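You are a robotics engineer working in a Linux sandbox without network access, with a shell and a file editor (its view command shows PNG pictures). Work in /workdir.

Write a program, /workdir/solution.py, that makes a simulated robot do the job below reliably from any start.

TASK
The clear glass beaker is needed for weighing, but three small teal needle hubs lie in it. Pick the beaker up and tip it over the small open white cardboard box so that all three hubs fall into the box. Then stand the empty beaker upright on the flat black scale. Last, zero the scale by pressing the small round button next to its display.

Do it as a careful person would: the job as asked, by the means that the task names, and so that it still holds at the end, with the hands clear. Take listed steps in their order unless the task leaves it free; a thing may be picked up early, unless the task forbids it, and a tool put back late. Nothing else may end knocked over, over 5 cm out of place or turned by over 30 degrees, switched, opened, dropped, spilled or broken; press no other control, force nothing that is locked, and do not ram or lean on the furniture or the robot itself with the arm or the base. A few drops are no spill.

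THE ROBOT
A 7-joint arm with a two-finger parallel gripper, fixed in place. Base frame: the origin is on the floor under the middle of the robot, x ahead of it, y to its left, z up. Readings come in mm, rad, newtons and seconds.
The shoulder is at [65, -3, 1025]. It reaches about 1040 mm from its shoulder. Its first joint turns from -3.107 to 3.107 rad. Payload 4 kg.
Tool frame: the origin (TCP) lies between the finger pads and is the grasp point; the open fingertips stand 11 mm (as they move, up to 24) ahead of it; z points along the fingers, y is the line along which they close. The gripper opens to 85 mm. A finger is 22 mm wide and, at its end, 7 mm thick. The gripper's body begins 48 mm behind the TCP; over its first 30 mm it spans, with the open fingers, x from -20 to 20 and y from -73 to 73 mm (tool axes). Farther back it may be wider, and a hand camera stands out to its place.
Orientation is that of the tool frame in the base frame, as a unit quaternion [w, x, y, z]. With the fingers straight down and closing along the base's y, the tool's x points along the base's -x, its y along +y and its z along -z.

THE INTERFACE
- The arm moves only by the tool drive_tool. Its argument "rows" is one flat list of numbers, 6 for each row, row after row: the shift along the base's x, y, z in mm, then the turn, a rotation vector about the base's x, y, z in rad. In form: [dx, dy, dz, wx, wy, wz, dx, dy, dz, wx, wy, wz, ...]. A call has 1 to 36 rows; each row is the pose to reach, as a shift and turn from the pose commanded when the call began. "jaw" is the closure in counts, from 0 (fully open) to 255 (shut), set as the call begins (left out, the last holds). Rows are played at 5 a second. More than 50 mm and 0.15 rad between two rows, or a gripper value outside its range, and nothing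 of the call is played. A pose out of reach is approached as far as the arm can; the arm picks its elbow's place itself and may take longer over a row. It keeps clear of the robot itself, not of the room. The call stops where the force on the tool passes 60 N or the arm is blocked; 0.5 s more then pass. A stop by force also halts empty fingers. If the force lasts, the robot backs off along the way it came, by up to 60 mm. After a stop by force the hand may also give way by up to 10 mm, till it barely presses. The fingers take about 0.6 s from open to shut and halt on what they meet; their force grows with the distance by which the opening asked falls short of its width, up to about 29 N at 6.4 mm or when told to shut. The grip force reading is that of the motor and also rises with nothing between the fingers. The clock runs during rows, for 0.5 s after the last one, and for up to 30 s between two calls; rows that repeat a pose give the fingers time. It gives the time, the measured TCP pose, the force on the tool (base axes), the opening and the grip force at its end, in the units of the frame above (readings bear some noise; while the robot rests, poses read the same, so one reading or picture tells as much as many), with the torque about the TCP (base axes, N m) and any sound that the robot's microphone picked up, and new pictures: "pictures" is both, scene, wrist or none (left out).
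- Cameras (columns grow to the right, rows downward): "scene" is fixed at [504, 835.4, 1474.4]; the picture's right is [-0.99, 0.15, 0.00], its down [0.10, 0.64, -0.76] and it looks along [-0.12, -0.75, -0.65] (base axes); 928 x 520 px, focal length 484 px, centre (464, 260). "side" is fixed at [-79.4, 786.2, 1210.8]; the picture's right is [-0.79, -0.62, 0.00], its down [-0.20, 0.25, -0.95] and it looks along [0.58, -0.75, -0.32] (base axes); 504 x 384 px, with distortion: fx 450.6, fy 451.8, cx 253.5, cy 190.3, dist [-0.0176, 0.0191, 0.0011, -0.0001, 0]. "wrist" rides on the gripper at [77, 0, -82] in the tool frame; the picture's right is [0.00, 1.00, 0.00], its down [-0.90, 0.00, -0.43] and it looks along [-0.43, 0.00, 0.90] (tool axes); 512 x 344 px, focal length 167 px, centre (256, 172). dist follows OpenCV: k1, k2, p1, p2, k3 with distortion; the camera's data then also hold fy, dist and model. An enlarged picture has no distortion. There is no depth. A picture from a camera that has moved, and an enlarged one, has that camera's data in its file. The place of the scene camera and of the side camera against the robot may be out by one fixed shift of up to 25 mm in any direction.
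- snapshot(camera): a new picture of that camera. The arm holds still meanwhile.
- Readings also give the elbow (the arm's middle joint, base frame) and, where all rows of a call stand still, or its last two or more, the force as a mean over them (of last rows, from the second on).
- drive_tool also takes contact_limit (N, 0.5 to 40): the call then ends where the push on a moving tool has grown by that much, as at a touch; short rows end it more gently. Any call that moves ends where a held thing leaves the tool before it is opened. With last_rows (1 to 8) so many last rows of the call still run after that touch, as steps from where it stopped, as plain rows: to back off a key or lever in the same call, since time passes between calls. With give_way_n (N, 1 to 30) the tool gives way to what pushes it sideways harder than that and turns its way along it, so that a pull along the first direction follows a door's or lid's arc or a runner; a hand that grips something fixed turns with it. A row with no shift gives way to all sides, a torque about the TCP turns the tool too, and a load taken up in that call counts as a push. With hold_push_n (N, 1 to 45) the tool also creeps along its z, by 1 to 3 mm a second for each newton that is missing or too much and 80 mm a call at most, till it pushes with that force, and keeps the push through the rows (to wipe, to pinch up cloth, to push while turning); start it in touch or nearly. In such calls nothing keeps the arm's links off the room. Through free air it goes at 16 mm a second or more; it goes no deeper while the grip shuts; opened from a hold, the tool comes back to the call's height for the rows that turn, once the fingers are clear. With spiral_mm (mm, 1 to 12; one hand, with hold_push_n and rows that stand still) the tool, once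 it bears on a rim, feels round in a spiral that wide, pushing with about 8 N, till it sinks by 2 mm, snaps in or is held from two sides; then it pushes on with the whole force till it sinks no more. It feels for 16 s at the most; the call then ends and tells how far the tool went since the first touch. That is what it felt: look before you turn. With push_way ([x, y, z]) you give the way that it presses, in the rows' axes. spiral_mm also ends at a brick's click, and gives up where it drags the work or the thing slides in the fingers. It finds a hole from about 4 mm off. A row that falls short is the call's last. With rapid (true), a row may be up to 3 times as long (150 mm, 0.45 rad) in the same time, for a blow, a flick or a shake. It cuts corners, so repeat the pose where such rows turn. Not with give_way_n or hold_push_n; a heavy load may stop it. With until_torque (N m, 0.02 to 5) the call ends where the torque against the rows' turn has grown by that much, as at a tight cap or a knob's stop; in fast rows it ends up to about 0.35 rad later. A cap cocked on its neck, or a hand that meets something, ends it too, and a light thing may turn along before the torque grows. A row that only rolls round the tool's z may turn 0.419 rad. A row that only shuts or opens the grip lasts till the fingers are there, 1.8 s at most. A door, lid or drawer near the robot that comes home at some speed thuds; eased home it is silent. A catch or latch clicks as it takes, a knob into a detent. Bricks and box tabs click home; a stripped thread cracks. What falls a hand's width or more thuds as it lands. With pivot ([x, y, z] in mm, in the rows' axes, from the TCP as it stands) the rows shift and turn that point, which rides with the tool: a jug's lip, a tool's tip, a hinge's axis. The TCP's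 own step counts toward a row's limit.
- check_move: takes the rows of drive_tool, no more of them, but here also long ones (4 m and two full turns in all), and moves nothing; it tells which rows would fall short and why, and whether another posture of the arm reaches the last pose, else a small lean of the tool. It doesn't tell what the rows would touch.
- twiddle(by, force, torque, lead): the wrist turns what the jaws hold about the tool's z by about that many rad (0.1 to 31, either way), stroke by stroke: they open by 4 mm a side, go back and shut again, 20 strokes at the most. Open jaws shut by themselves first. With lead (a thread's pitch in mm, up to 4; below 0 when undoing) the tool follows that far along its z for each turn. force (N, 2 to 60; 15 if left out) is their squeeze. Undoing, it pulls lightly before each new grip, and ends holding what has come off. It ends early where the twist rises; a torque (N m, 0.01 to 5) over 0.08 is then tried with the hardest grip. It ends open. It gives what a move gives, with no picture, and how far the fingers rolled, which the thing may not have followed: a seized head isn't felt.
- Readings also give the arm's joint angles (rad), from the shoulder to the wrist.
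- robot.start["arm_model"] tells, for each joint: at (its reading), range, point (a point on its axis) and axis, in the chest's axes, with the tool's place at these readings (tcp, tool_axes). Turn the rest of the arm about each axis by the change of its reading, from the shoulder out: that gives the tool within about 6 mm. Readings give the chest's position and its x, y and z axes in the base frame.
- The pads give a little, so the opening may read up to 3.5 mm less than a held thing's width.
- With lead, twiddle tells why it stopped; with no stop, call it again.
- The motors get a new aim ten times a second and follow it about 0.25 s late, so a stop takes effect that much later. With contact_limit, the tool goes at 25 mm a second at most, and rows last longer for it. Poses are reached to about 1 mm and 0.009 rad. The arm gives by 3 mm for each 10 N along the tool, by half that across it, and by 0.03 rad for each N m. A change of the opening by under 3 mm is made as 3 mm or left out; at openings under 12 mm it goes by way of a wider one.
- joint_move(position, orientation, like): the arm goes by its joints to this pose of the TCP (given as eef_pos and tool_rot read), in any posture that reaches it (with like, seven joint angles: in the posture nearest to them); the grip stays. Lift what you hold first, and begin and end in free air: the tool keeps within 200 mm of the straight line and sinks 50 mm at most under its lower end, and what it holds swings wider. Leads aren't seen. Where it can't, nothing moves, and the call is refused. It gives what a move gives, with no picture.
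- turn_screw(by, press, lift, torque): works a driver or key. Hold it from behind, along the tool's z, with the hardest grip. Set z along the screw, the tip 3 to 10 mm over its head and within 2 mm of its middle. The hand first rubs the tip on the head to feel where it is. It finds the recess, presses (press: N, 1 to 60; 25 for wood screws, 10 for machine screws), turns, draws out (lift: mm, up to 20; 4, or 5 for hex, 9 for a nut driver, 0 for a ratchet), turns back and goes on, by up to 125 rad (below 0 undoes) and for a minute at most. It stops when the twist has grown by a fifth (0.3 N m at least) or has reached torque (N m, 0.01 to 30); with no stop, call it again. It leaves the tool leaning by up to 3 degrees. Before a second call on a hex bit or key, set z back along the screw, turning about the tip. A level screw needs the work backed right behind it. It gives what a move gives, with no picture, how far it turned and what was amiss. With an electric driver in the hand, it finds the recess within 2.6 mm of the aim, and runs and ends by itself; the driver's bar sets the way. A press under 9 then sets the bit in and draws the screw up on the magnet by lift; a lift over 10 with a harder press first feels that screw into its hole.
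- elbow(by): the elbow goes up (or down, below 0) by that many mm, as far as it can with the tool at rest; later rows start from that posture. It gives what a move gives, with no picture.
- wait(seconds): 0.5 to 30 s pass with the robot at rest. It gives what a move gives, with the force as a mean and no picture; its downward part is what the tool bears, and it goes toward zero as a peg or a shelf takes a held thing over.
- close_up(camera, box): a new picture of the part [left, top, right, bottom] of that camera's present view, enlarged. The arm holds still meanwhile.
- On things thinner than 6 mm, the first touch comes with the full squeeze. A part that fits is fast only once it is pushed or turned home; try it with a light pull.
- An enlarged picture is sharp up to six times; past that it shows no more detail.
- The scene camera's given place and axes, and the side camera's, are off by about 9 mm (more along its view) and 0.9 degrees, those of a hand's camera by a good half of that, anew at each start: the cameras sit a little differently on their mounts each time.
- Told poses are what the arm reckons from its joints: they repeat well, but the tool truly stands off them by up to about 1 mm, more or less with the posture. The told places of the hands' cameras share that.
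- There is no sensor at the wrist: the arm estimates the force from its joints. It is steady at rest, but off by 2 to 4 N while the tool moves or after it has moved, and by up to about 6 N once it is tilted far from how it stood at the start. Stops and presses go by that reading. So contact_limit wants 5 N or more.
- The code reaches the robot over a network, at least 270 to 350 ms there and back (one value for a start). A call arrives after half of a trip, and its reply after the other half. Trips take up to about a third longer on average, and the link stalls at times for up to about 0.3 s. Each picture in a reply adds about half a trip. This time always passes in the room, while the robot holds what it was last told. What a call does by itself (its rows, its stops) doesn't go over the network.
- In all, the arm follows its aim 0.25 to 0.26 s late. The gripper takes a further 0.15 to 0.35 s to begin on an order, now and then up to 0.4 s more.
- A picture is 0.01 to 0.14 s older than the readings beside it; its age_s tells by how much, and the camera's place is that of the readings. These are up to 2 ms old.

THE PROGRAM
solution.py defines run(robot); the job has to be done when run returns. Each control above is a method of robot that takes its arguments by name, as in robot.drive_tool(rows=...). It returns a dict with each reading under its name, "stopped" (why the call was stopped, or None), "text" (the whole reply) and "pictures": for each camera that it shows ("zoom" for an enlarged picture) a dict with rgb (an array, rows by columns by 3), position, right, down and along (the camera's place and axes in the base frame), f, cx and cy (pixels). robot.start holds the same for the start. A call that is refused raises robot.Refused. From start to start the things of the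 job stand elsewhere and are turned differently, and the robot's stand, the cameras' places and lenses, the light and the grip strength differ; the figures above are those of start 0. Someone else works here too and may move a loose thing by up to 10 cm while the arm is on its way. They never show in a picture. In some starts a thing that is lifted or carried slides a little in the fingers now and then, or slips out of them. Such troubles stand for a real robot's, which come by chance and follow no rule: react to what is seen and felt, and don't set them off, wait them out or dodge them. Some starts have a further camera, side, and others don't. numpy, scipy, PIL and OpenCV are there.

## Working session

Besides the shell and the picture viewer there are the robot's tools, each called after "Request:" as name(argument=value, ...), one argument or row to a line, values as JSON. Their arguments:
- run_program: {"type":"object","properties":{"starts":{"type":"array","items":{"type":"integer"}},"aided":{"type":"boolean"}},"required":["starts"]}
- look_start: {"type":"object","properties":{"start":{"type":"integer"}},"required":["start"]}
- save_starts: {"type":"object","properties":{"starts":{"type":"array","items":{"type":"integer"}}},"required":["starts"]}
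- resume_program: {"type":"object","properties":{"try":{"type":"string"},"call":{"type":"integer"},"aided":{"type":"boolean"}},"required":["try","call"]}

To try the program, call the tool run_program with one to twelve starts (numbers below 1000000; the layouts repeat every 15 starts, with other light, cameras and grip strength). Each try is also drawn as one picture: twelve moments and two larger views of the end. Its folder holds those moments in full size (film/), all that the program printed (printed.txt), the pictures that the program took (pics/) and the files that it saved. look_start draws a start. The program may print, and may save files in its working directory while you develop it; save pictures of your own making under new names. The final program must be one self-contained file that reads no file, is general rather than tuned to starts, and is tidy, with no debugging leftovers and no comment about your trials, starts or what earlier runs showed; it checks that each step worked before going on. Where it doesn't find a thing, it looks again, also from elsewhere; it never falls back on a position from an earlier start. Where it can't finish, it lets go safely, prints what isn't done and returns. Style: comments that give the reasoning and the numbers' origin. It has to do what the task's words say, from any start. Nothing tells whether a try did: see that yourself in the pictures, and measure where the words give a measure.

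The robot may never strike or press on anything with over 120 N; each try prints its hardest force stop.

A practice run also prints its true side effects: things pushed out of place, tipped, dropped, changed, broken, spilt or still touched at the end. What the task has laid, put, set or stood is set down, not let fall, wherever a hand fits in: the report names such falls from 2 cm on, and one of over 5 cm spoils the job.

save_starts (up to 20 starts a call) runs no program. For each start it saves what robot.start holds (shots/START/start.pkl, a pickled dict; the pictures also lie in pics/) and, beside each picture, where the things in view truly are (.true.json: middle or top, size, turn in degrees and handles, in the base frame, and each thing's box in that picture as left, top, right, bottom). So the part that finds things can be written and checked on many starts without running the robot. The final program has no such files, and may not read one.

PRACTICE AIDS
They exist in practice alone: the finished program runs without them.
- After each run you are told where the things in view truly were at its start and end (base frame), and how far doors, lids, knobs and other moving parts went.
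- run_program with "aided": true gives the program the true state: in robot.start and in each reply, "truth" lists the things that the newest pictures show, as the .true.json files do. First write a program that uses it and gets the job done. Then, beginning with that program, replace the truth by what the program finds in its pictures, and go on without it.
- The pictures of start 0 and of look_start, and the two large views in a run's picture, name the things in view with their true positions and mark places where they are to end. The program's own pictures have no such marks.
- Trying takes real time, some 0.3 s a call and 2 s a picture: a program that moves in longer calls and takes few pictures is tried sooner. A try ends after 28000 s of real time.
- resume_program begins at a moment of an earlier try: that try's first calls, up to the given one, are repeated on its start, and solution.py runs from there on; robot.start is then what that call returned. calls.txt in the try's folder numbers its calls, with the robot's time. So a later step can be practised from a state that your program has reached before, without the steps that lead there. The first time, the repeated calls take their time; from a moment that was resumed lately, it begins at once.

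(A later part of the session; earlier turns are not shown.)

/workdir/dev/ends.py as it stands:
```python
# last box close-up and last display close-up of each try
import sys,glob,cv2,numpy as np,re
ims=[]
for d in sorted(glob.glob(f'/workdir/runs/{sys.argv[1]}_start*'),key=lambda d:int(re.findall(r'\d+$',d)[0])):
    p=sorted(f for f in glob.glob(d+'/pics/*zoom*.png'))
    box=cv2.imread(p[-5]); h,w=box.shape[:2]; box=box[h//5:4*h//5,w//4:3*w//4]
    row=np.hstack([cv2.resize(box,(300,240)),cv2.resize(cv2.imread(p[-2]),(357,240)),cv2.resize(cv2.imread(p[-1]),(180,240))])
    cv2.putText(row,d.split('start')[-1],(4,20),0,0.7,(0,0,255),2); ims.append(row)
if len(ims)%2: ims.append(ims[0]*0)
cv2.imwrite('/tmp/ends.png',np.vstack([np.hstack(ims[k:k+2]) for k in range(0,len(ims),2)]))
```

View /tmp/ends.png

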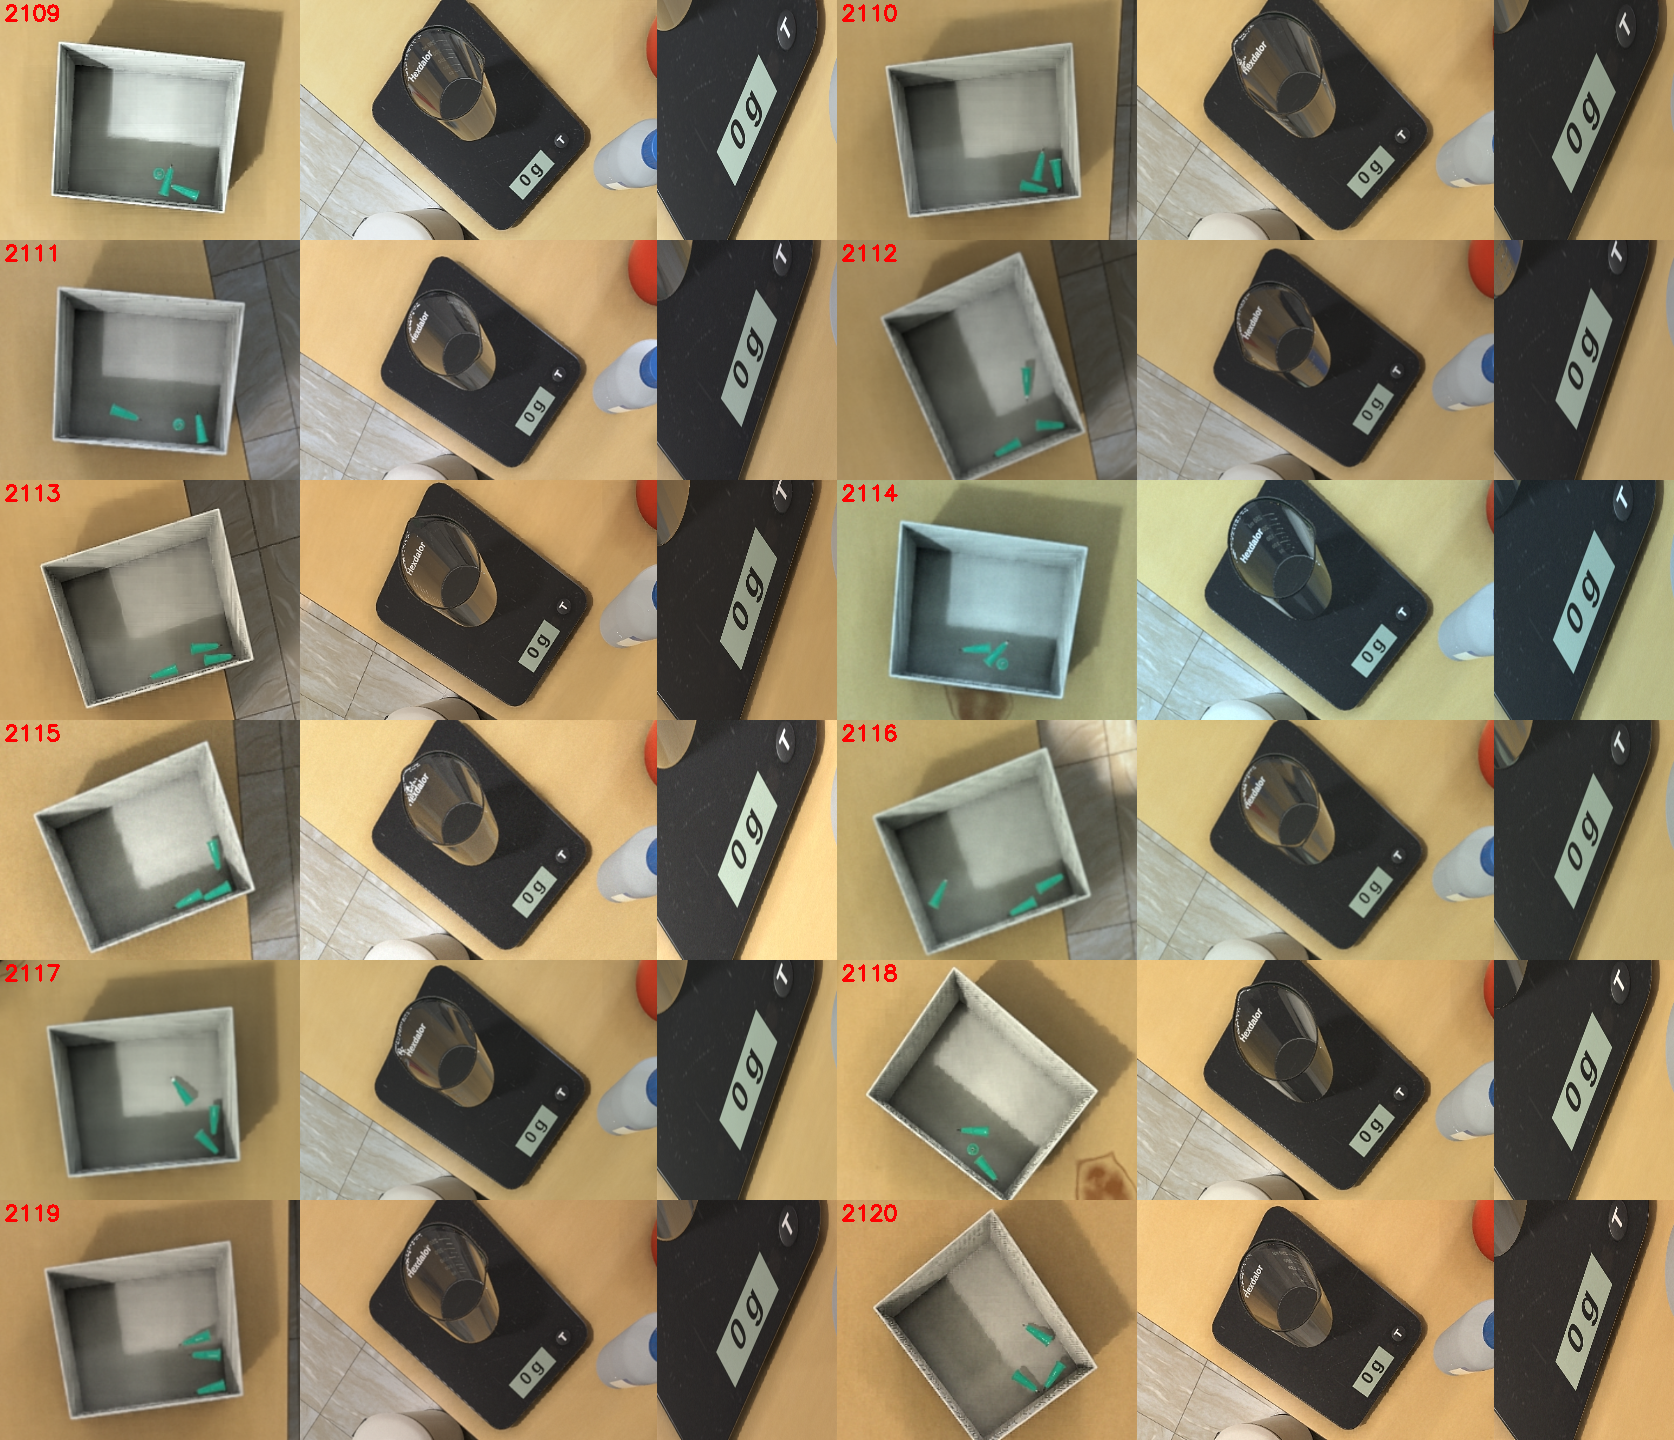

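Request:
run_program(
  starts=[2121,2122,2123,7004,13417,28231,40568,51922,66305,77149,88213,99870],
)

```text
start 2121: the program ran to its end; ended at 447 s after 161 calls; force stops 0; side effects: none; picture: runs/044_start2121/film.png
truly, at the start (base frame, mm): lab beaker middle [498.0, -2.0, 797.0], turned 29.0 degrees; needle box middle [831.0, -11.0, 779.0], turned 151.0 degrees; kitchen scale pan top [465.0, 478.0, 768.0], turned 0.0 degrees; kitchen scale tare button middle [520.0, 374.0, 769.0], slid to -0.0 (shut 0.0, open 2.0); alcohol bottle cap middle [550.0, 300.0, 893.0], turned 10.0 degrees
truly, at the end (base frame, mm): lab beaker middle [467.0, 478.0, 815.0], turned 100.0 degrees; needle box middle [831.0, -11.0, 779.0], turned 151.0 degrees; kitchen scale pan top [465.0, 478.0, 768.0], turned 0.0 degrees; kitchen scale tare button middle [520.0, 374.0, 769.0], slid to -0.0 (shut 0.0, open 2.0); alcohol bottle cap middle [550.0, 300.0, 893.0], turned 10.0 degrees; alcohol bottle middle [550.0, 300.0, 824.0], turned 10.0 degrees; kitchen scale middle [465.0, 460.0, 759.0], turned 0.0 degrees; sharps bin flap middle [686.0, 378.0, 898.0], turned to 150.0 degrees (shut 0.0, open 150.0); sharps bin middle [700.0, 340.0, 817.0], turned 20.0 degrees
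truly, parts that move: kitchen scale tare button slides from 0 (shut) to 2 (open) mm: -0 at the start, -0 to 1.4 on the way, -0 at the end; sharps bin flap turns from 0 (shut) to 150 (open) degrees: 150 at the start, 150 to 150 on the way, 150 at the end
Setback: the beaker has slid too far in the fingers.
Setback: the beaker has slid too far in the fingers.
Done: empty the beaker
Done: get all three hubs into the box
Done: stand the beaker on the scale
Done: zero the scale

start 2122: the program ran to its end; ended at 322 s after 125 calls; force stops 0; side effects: none; picture: runs/044_start2122/film.png
truly, at the start (base frame, mm): lab beaker middle [485.0, -144.0, 797.0], turned 151.0 degrees; needle box middle [665.0, -63.0, 779.0], turned 162.0 degrees; kitchen scale pan top [465.0, 378.0, 768.0], turned 0.0 degrees; kitchen scale tare button middle [520.0, 274.0, 769.0], slid to -0.0 (shut 0.0, open 2.0); alcohol bottle cap middle [550.0, 200.0, 893.0], turned 10.0 degrees; alcohol bottle middle [550.0, 200.0, 824.0], turned 10.0 degrees; sharps bin flap middle [686.0, 278.0, 898.0], turned to 150.0 degrees (shut 0.0, open 150.0)
truly, at the end (base frame, mm): lab beaker middle [467.0, 380.0, 815.0], turned -126.0 degrees; needle box middle [665.0, -63.0, 779.0], turned 163.0 degrees; kitchen scale pan top [465.0, 378.0, 768.0], turned 0.0 degrees; kitchen scale tare button middle [520.0, 274.0, 769.0], slid to -0.0 (shut 0.0, open 2.0); alcohol bottle cap middle [550.0, 200.0, 893.0], turned 10.0 degrees; alcohol bottle middle [550.0, 200.0, 824.0], turned 10.0 degrees; kitchen scale middle [465.0, 360.0, 759.0], turned 0.0 degrees; sharps bin flap middle [686.0, 278.0, 898.0], turned to 150.0 degrees (shut 0.0, open 150.0); sharps bin middle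 [700.0, 240.0, 817.0], turned 20.0 degrees
truly, parts that move: kitchen scale tare button slides from 0 (shut) to 2 (open) mm: -0 at the start, -0 to 1.4 on the way, -0 at the end; sharps bin flap turns from 0 (shut) to 150 (open) degrees: 150 at the start, 150 to 150 on the way, 150 at the end
Setback: the beaker has slid too far in the fingers.
Done: empty the beaker
Done: get all three hubs into the box
Done: stand the beaker on the scale
Done: zero the scale

start 2123: the program ran to its end; ended at 196 s after 80 calls; force stops 0; side effects: none; picture: runs/044_start2123/film.png
truly, at the start (base frame, mm): lab beaker middle [541.0, 70.0, 797.0], turned -127.0 degrees; needle box middle [572.0, -84.0, 779.0], turned -160.0 degrees; kitchen scale pan top [415.0, 428.0, 768.0], turned 0.0 degrees; kitchen scale tare button middle [470.0, 324.0, 769.0], slid to -0.0 (shut 0.0, open 2.0); alcohol bottle cap middle [500.0, 250.0, 893.0], turned 10.0 degrees; alcohol bottle middle [500.0, 250.0, 824.0], turned 10.0 degrees
truly, at the end (base frame, mm): lab beaker middle [415.0, 428.0, 815.0], turned -81.0 degrees; needle box middle [572.0, -84.0, 779.0], turned -161.0 degrees; kitchen scale pan top [415.0, 428.0, 768.0], turned 0.0 degrees; kitchen scale tare button middle [470.0, 324.0, 769.0], slid to -0.0 (shut 0.0, open 2.0); alcohol bottle cap middle [500.0, 250.0, 893.0], turned 10.0 degrees; alcohol bottle middle [500.0, 250.0, 824.0], turned 10.0 degrees; kitchen scale middle [415.0, 410.0, 759.0], turned 0.0 degrees; sharps bin flap middle [636.0, 328.0, 898.0], turned to 150.0 degrees (shut 0.0, open 150.0); sharps bin middle [650.0, 290.0, 817.0], turned 20.0 degrees
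truly, parts that move: kitchen scale tare button slides from 0 (shut) to 2 (open) mm: -0 at the start, -0 to 1.4 on the way, -0 at the end; sharps bin flap turns from 0 (shut) to 150 (open) degrees: 150 at the start, 150 to 150 on the way, 150 at the end
Done: empty the beaker
Done: get all three hubs into the box
Done: stand the beaker on the scale
Done: zero the scale

start 7004: the program ran to its end; ended at 219 s after 86 calls; force stops 0; side effects: none; picture: runs/044_start7004/film.png
truly, at the start (base frame, mm): lab beaker middle [683.0, 78.0, 797.0], turned 122.0 degrees; needle box middle [543.0, -43.0, 779.0], turned -102.0 degrees; kitchen scale pan top [465.0, 428.0, 768.0], turned 0.0 degrees; kitchen scale tare button middle [520.0, 324.0, 769.0], slid to -0.0 (shut 0.0, open 2.0)
truly, at the end (base frame, mm): lab beaker middle [468.0, 427.0, 815.0], turned 154.0 degrees; needle box middle [543.0, -43.0, 779.0], turned -102.0 degrees; kitchen scale pan top [465.0, 428.0, 768.0], turned 0.0 degrees; kitchen scale tare button middle [520.0, 324.0, 769.0], slid to -0.0 (shut 0.0, open 2.0); alcohol bottle cap middle [550.0, 250.0, 893.0], turned 10.0 degrees; alcohol bottle middle [550.0, 250.0, 824.0], turned 10.0 degrees; kitchen scale middle [465.0, 410.0, 759.0], turned 0.0 degrees; sharps bin flap middle [686.0, 328.0, 898.0], turned to 150.0 degrees (shut 0.0, open 150.0); sharps bin middle [700.0, 290.0, 817.0], turned 20.0 degrees
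truly, parts that move: kitchen scale tare button slides from 0 (shut) to 2 (open) mm: -0 at the start, -0 to 1 on the way, -0 at the end; sharps bin flap turns from 0 (shut) to 150 (open) degrees: 150 at the start, 150 to 150 on the way, 150 at the end
Done: empty the beaker
Done: get all three hubs into the box
Done: stand the beaker on the scale
Done: zero the scale

start 13417: the program ran to its end; ended at 212 s after 89 calls; force stops 0; side effects: none; picture: runs/044_start13417/film.png
truly, at the start (base frame, mm): lab beaker middle [485.0, -144.0, 797.0], turned 151.0 degrees; needle box middle [665.0, -63.0, 779.0], turned 162.0 degrees; kitchen scale pan top [465.0, 378.0, 768.0], turned 0.0 degrees; kitchen scale tare button middle [520.0, 274.0, 769.0], slid to -0.0 (shut 0.0, open 2.0); alcohol bottle cap middle [550.0, 200.0, 893.0], turned 10.0 degrees
truly, at the end (base frame, mm): lab beaker middle [472.0, 379.0, 815.0], turned -132.0 degrees; needle box middle [665.0, -63.0, 779.0], turned 163.0 degrees; kitchen scale pan top [465.0, 378.0, 768.0], turned 0.0 degrees; kitchen scale tare button middle [520.0, 274.0, 769.0], slid to -0.0 (shut 0.0, open 2.0); alcohol bottle cap middle [550.0, 200.0, 893.0], turned 10.0 degrees; alcohol bottle middle [550.0, 200.0, 824.0], turned 10.0 degrees; kitchen scale middle [465.0, 360.0, 759.0], turned 0.0 degrees; sharps bin flap middle [686.0, 278.0, 898.0], turned to 150.0 degrees (shut 0.0, open 150.0); sharps bin middle [700.0, 240.0, 817.0], turned 20.0 degrees
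truly, parts that move: kitchen scale tare button slides from 0 (shut) to 2 (open) mm: -0 at the start, -0 to 1.4 on the way, -0 at the end; sharps bin flap turns from 0 (shut) to 150 (open) degrees: 150 at the start, 150 to 150 on the way, 150 at the end
Done: empty the beaker
Done: get all three hubs into the box
Done: stand the beaker on the scale
Done: zero the scale

start 28231: the program ran to its end; ended at 216 s after 85 calls; force stops 0; side effects: none; picture: runs/044_start28231/film.png
truly, at the start (base frame, mm): lab beaker middle [412.0, 48.0, 797.0], turned -7.0 degrees; needle box middle [622.0, -101.0, 779.0], turned 100.0 degrees; kitchen scale pan top [465.0, 428.0, 768.0], turned 0.0 degrees; kitchen scale tare button middle [520.0, 324.0, 769.0], slid to -0.0 (shut 0.0, open 2.0); alcohol bottle cap middle [550.0, 250.0, 893.0], turned 10.0 degrees; alcohol bottle middle [550.0, 250.0, 824.0], turned 10.0 degrees; kitchen scale middle [465.0, 410.0, 759.0], turned 0.0 degrees
truly, at the end (base frame, mm): lab beaker middle [464.0, 426.0, 815.0], turned 62.0 degrees; needle box middle [622.0, -101.0, 779.0], turned 100.0 degrees; broken needle hub middle [617.0, -86.0, 757.0], turned -29.0 degrees; kitchen scale pan top [465.0, 428.0, 768.0], turned 0.0 degrees; kitchen scale tare button middle [520.0, 324.0, 769.0], slid to -0.0 (shut 0.0, open 2.0); alcohol bottle cap middle [550.0, 250.0, 893.0], turned 10.0 degrees; alcohol bottle middle [550.0, 250.0, 824.0], turned 10.0 degrees; kitchen scale middle [465.0, 410.0, 759.0], turned 0.0 degrees; sharps bin flap middle [686.0, 328.0, 898.0], turned to 150.0 degrees (shut 0.0, open 150.0); sharps bin middle [700.0, 290.0, 817.0], turned 20.0 degrees
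truly, parts that move: kitchen scale tare button slides from 0 (shut) to 2 (open) mm: -0 at the start, -0 to 1.5 on the way, -0 at the end; sharps bin flap turns from 0 (shut) to 150 (open) degrees: 150 at the start, 150 to 150 on the way, 150 at the end
Done: empty the beaker
Done: get all three hubs into the box
Done: stand the beaker on the scale
Done: zero the scale

start 40568: the program ran to its end; ended at 197 s after 80 calls; force stops 0; side effects: none; picture: runs/044_start40568/film.png
truly, at the start (base frame, mm): lab beaker middle [541.0, 70.0, 797.0], turned -127.0 degrees; needle box middle [572.0, -84.0, 779.0], turned -160.0 degrees; kitchen scale pan top [415.0, 428.0, 768.0], turned 0.0 degrees; kitchen scale tare button middle [470.0, 324.0, 769.0], slid to -0.0 (shut 0.0, open 2.0); alcohol bottle cap middle [500.0, 250.0, 893.0], turned 10.0 degrees; alcohol bottle middle [500.0, 250.0, 824.0], turned 10.0 degrees; sharps bin flap middle [636.0, 328.0, 898.0], turned to 150.0 degrees (shut 0.0, open 150.0)
truly, at the end (base frame, mm): lab beaker middle [417.0, 429.0, 815.0], turned -88.0 degrees; needle box middle [572.0, -84.0, 779.0], turned -160.0 degrees; kitchen scale pan top [415.0, 428.0, 768.0], turned 0.0 degrees; kitchen scale tare button middle [470.0, 324.0, 769.0], slid to -0.0 (shut 0.0, open 2.0); alcohol bottle cap middle [500.0, 250.0, 893.0], turned 10.0 degrees; alcohol bottle middle [500.0, 250.0, 824.0], turned 10.0 degrees; kitchen scale middle [415.0, 410.0, 759.0], turned 0.0 degrees; sharps bin flap middle [636.0, 328.0, 898.0], turned to 150.0 degrees (shut 0.0, open 150.0); sharps bin middle [650.0, 290.0, 817.0], turned 20.0 degrees
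truly, parts that move: kitchen scale tare button slides from 0 (shut) to 2 (open) mm: -0 at the start, -0 to 1.5 on the way, -0 at the end; sharps bin flap turns from 0 (shut) to 150 (open) degrees: 150 at the start, 150 to 150 on the way, 150 at the end
Done: empty the beaker
Done: get all three hubs into the box
Done: stand the beaker on the scale
Done: zero the scale

start 51922: the program ran to its end; ended at 207 s after 88 calls; force stops 0; side effects: none; picture: runs/044_start51922/film.png
truly, at the start (base frame, mm): lab beaker middle [485.0, -144.0, 797.0], turned 151.0 degrees; needle box middle [665.0, -63.0, 779.0], turned 162.0 degrees; kitchen scale pan top [465.0, 378.0, 768.0], turned 0.0 degrees; kitchen scale tare button middle [520.0, 274.0, 769.0], slid to -0.0 (shut 0.0, open 2.0); alcohol bottle cap middle [550.0, 200.0, 893.0], turned 10.0 degrees; alcohol bottle middle [550.0, 200.0, 824.0], turned 10.0 degrees; sharps bin flap middle [686.0, 278.0, 898.0], turned to 150.0 degrees (shut 0.0, open 150.0)
truly, at the end (base frame, mm): lab beaker middle [471.0, 381.0, 815.0], turned -126.0 degrees; needle box middle [665.0, -63.0, 779.0], turned 163.0 degrees; kitchen scale pan top [465.0, 378.0, 768.0], turned 0.0 degrees; kitchen scale tare button middle [520.0, 274.0, 769.0], slid to -0.0 (shut 0.0, open 2.0); alcohol bottle cap middle [550.0, 200.0, 893.0], turned 10.0 degrees; alcohol bottle middle [550.0, 200.0, 824.0], turned 10.0 degrees; kitchen scale middle [465.0, 360.0, 759.0], turned 0.0 degrees; sharps bin flap middle [686.0, 278.0, 898.0], turned to 150.0 degrees (shut 0.0, open 150.0); sharps bin middle [700.0, 240.0, 817.0], turned 20.0 degrees
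truly, parts that move: kitchen scale tare button slides from 0 (shut) to 2 (open) mm: -0 at the start, -0 to 1.2 on the way, -0 at the end; sharps bin flap turns from 0 (shut) to 150 (open) degrees: 150 at the start, 150 to 150 on the way, 150 at the end
Done: empty the beaker
Done: get all three hubs into the box
Done: stand the beaker on the scale
Done: zero the scale

start 66305: the program ran to its end; ended at 203 s after 81 calls; force stops 0; side effects: none; picture: runs/044_start66305/film.png
truly, at the start (base frame, mm): lab beaker middle [600.0, 65.0, 797.0], turned 86.0 degrees; needle box middle [723.0, 42.0, 779.0], turned 41.0 degrees; kitchen scale pan top [515.0, 428.0, 768.0], turned 0.0 degrees; kitchen scale tare button middle [570.0, 324.0, 769.0], slid to -0.0 (shut 0.0, open 2.0)
truly, at the end (base frame, mm): lab beaker middle [519.0, 423.0, 815.0], turned 132.0 degrees; needle box middle [723.0, 42.0, 779.0], turned 41.0 degrees; kitchen scale pan top [515.0, 428.0, 768.0], turned 0.0 degrees; kitchen scale tare button middle [570.0, 324.0, 769.0], slid to -0.0 (shut 0.0, open 2.0); alcohol bottle cap middle [600.0, 250.0, 893.0], turned 10.0 degrees; alcohol bottle middle [600.0, 250.0, 824.0], turned 10.0 degrees; kitchen scale middle [515.0, 410.0, 759.0], turned 0.0 degrees; sharps bin flap middle [736.0, 328.0, 898.0], turned to 150.0 degrees (shut 0.0, open 150.0); sharps bin middle [750.0, 290.0, 817.0], turned 20.0 degrees
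truly, parts that move: kitchen scale tare button slides from 0 (shut) to 2 (open) mm: -0 at the start, -0 to 0.8 on the way, -0 at the end; sharps bin flap turns from 0 (shut) to 150 (open) degrees: 150 at the start, 150 to 150 on the way, 150 at the end
Done: empty the beaker
Done: get all three hubs into the box
Done: stand the beaker on the scale
Done: zero the scale

start 77149: the program ran to its end; ended at 207 s after 86 calls; force stops 0; side effects: none; picture: runs/044_start77149/film.png
truly, at the start (base frame, mm): lab beaker middle [413.0, 3.0, 797.0], turned 76.0 degrees; needle box middle [733.0, -52.0, 779.0], turned -86.0 degrees; kitchen scale pan top [415.0, 428.0, 768.0], turned 0.0 degrees; kitchen scale tare button middle [470.0, 324.0, 769.0], slid to -0.0 (shut 0.0, open 2.0); alcohol bottle cap middle [500.0, 250.0, 893.0], turned 10.0 degrees; kitchen scale middle [415.0, 410.0, 759.0], turned 0.0 degrees; alcohol bottle middle [500.0, 250.0, 824.0], turned 10.0 degrees; sharps bin flap middle [636.0, 328.0, 898.0], turned to 150.0 degrees (shut 0.0, open 150.0)
truly, at the end (base frame, mm): lab beaker middle [419.0, 426.0, 815.0], turned 150.0 degrees; needle box middle [733.0, -52.0, 779.0], turned -86.0 degrees; kitchen scale pan top [415.0, 428.0, 768.0], turned 0.0 degrees; kitchen scale tare button middle [470.0, 324.0, 769.0], slid to -0.0 (shut 0.0, open 2.0); alcohol bottle cap middle [500.0, 250.0, 893.0], turned 10.0 degrees; alcohol bottle middle [500.0, 250.0, 824.0], turned 10.0 degrees; kitchen scale middle [415.0, 410.0, 759.0], turned 0.0 degrees; sharps bin flap middle [636.0, 328.0, 898.0], turned to 150.0 degrees (shut 0.0, open 150.0); sharps bin middle [650.0, 290.0, 817.0], turned 20.0 degrees
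truly, parts that move: kitchen scale tare button slides from 0 (shut) to 2 (open) mm: -0 at the start, -0 to 1.4 on the way, -0 at the end; sharps bin flap turns from 0 (shut) to 150 (open) degrees: 150 at the start, 150 to 150 on the way, 150 at the end
Done: empty the beaker
Done: get all three hubs into the box
Done: stand the beaker on the scale
Done: zero the scale

start 88213: the program ran to its end; ended at 313 s after 120 calls; force stops 0; side effects: none; picture: runs/044_start88213/film.png
truly, at the start (base frame, mm): lab beaker middle [483.0, -138.0, 797.0], turned 170.0 degrees; needle box middle [688.0, -156.0, 779.0], turned 92.0 degrees; kitchen scale pan top [465.0, 378.0, 768.0], turned 0.0 degrees; kitchen scale tare button middle [520.0, 274.0, 769.0], slid to -0.0 (shut 0.0, open 2.0); alcohol bottle cap middle [550.0, 200.0, 893.0], turned 10.0 degrees; alcohol bottle middle [550.0, 200.0, 824.0], turned 10.0 degrees
truly, at the end (base frame, mm): lab beaker middle [467.0, 380.0, 815.0], turned -106.0 degrees; needle box middle [688.0, -156.0, 779.0], turned 92.0 degrees; kitchen scale pan top [465.0, 378.0, 768.0], turned 0.0 degrees; kitchen scale tare button middle [520.0, 274.0, 769.0], slid to -0.0 (shut 0.0, open 2.0); alcohol bottle cap middle [550.0, 200.0, 893.0], turned 10.0 degrees; alcohol bottle middle [550.0, 200.0, 824.0], turned 10.0 degrees; kitchen scale middle [465.0, 360.0, 759.0], turned 0.0 degrees; sharps bin flap middle [686.0, 278.0, 898.0], turned to 150.0 degrees (shut 0.0, open 150.0); sharps bin middle [700.0, 240.0, 817.0], turned 20.0 degrees
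truly, parts that move: kitchen scale tare button slides from 0 (shut) to 2 (open) mm: -0 at the start, -0 to 1.4 on the way, -0 at the end; sharps bin flap turns from 0 (shut) to 150 (open) degrees: 150 at the start, 150 to 150 on the way, 150 at the end
Setback: the beaker has slid too far in the fingers.
Done: empty the beaker
Done: get all three hubs into the box
Done: stand the beaker on the scale
Done: zero the scale

start 99870: the program ran to its end; ended at 207 s after 86 calls; force stops 0; side effects: none; picture: runs/044_start99870/film.png
truly, at the start (base frame, mm): lab beaker middle [414.0, -79.0, 797.0], turned -170.0 degrees; needle box middle [636.0, -83.0, 779.0], turned -76.0 degrees; kitchen scale pan top [465.0, 428.0, 768.0], turned 0.0 degrees; kitchen scale tare button middle [520.0, 324.0, 769.0], slid to -0.0 (shut 0.0, open 2.0); alcohol bottle cap middle [550.0, 250.0, 893.0], turned 10.0 degrees
truly, at the end (base frame, mm): lab beaker middle [465.0, 430.0, 815.0], turned -82.0 degrees; needle box middle [636.0, -83.0, 779.0], turned -76.0 degrees; kitchen scale pan top [465.0, 428.0, 768.0], turned 0.0 degrees; kitchen scale tare button middle [520.0, 324.0, 769.0], slid to -0.0 (shut 0.0, open 2.0); alcohol bottle cap middle [550.0, 250.0, 893.0], turned 10.0 degrees; alcohol bottle middle [550.0, 250.0, 824.0], turned 10.0 degrees; kitchen scale middle [465.0, 410.0, 759.0], turned 0.0 degrees; sharps bin flap middle [686.0, 328.0, 898.0], turned to 150.0 degrees (shut 0.0, open 150.0); sharps bin middle [700.0, 290.0, 817.0], turned 20.0 degrees
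truly, parts that move: kitchen scale tare button slides from 0 (shut) to 2 (open) mm: -0 at the start, -0 to 1.3 on the way, -0 at the end; sharps bin flap turns from 0 (shut) to 150 (open) degrees: 150 at the start, 150 to 150 on the way, 150 at the end
Done: empty the beaker
Done: get all three hubs into the box
Done: stand the beaker on the scale
Done: zero the scale
```

```bash
cd /workdir; python3 dev/ends.py 044; md5sum solution.py runs/044_start2121/solution.py runs/043_start2109/solution.py; grep -n -E "open\(|pickle|truth|import " solution.py
```

```text
724c369731bf0d2d51e190314529e781  solution.py
724c369731bf0d2d51e190314529e781  runs/044_start2121/solution.py
724c369731bf0d2d51e190314529e781  runs/043_start2109/solution.py
10:from dataclasses import dataclass, replace
12:import cv2
13:import numpy as np
14:from scipy.optimize import least_squares
15:from scipy.sparse.csgraph import dijkstra
16:from scipy.spatial import KDTree
17:from scipy.spatial.transform import Rotation
```

View /tmp/ends.png

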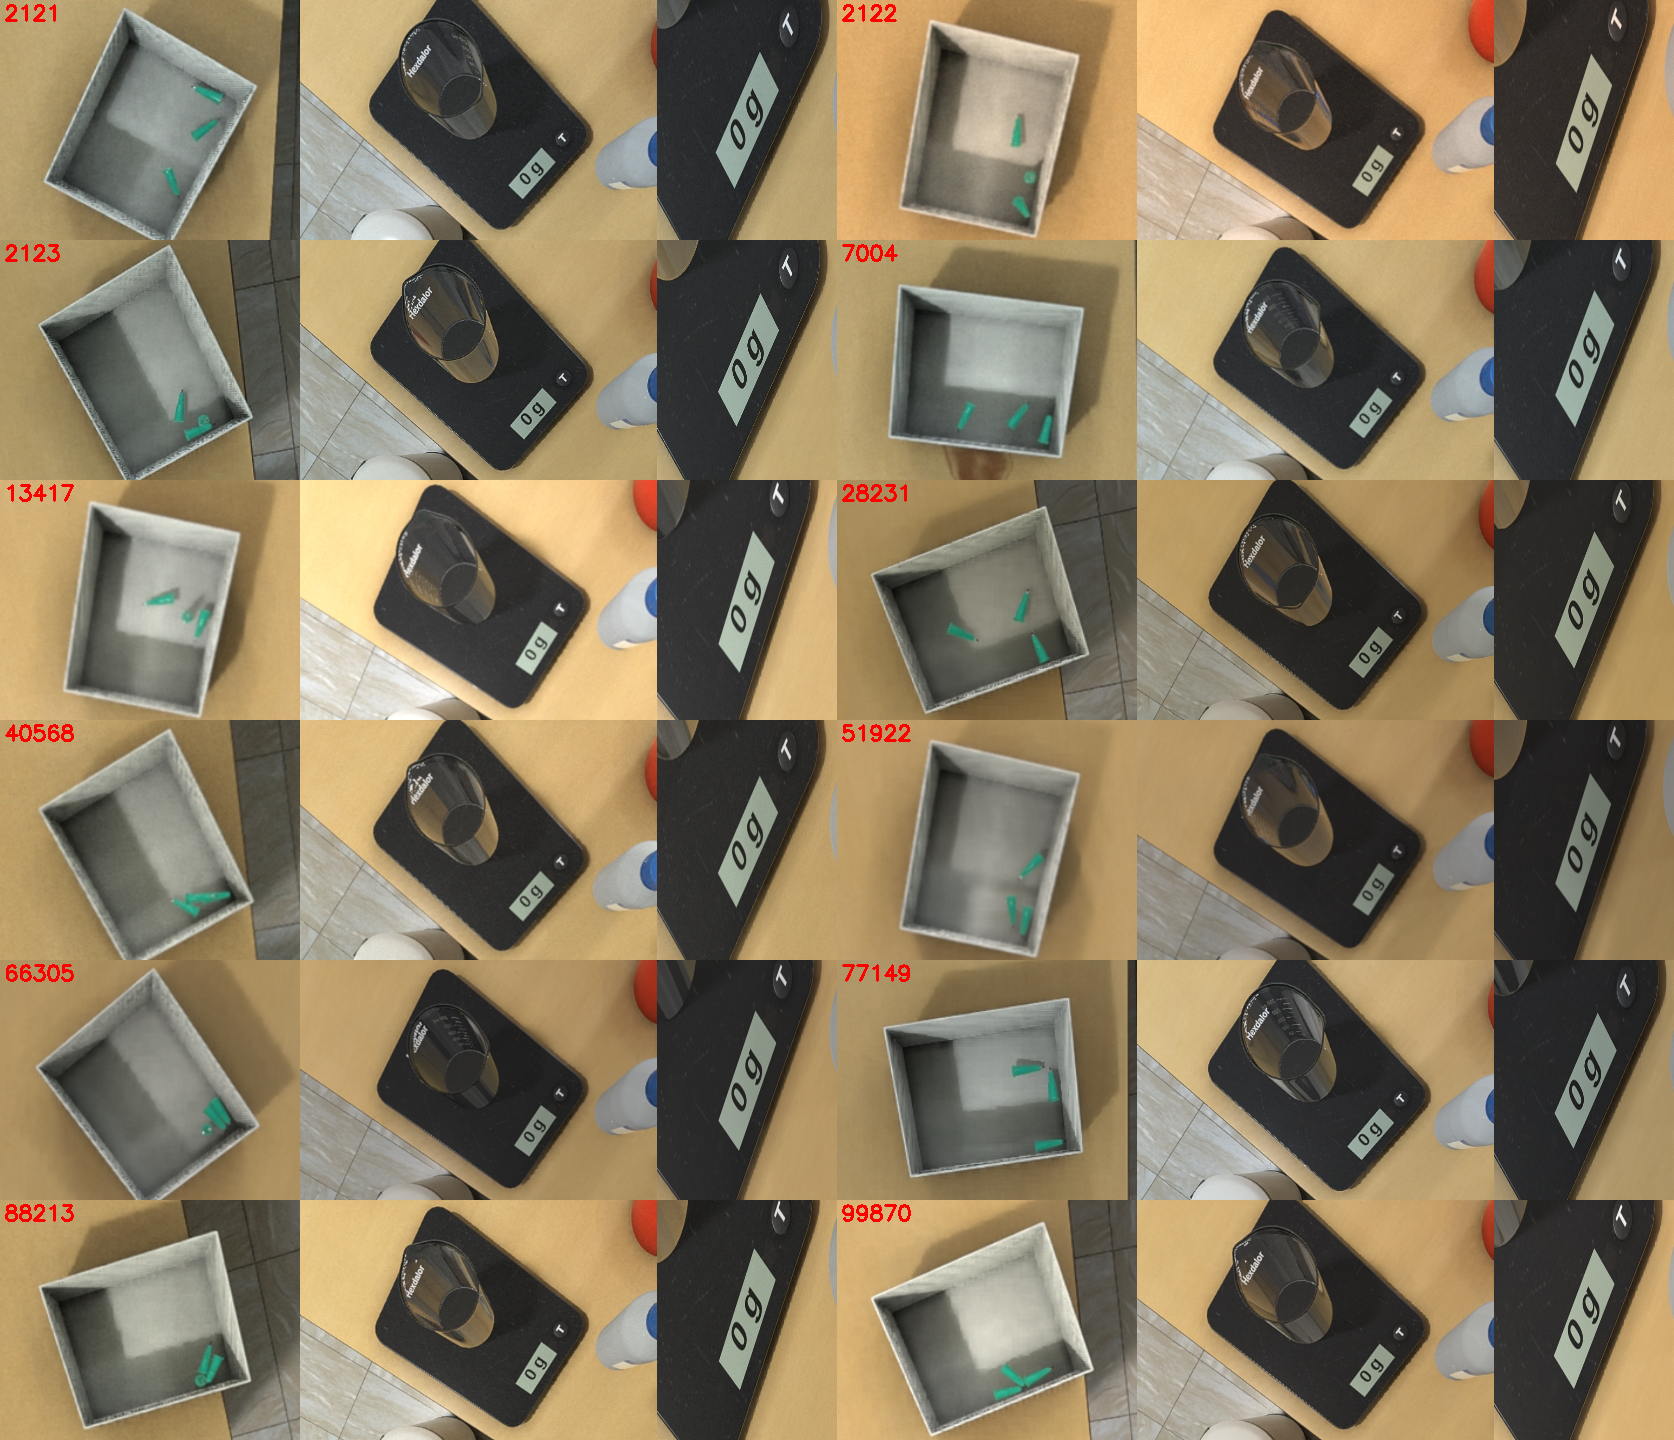

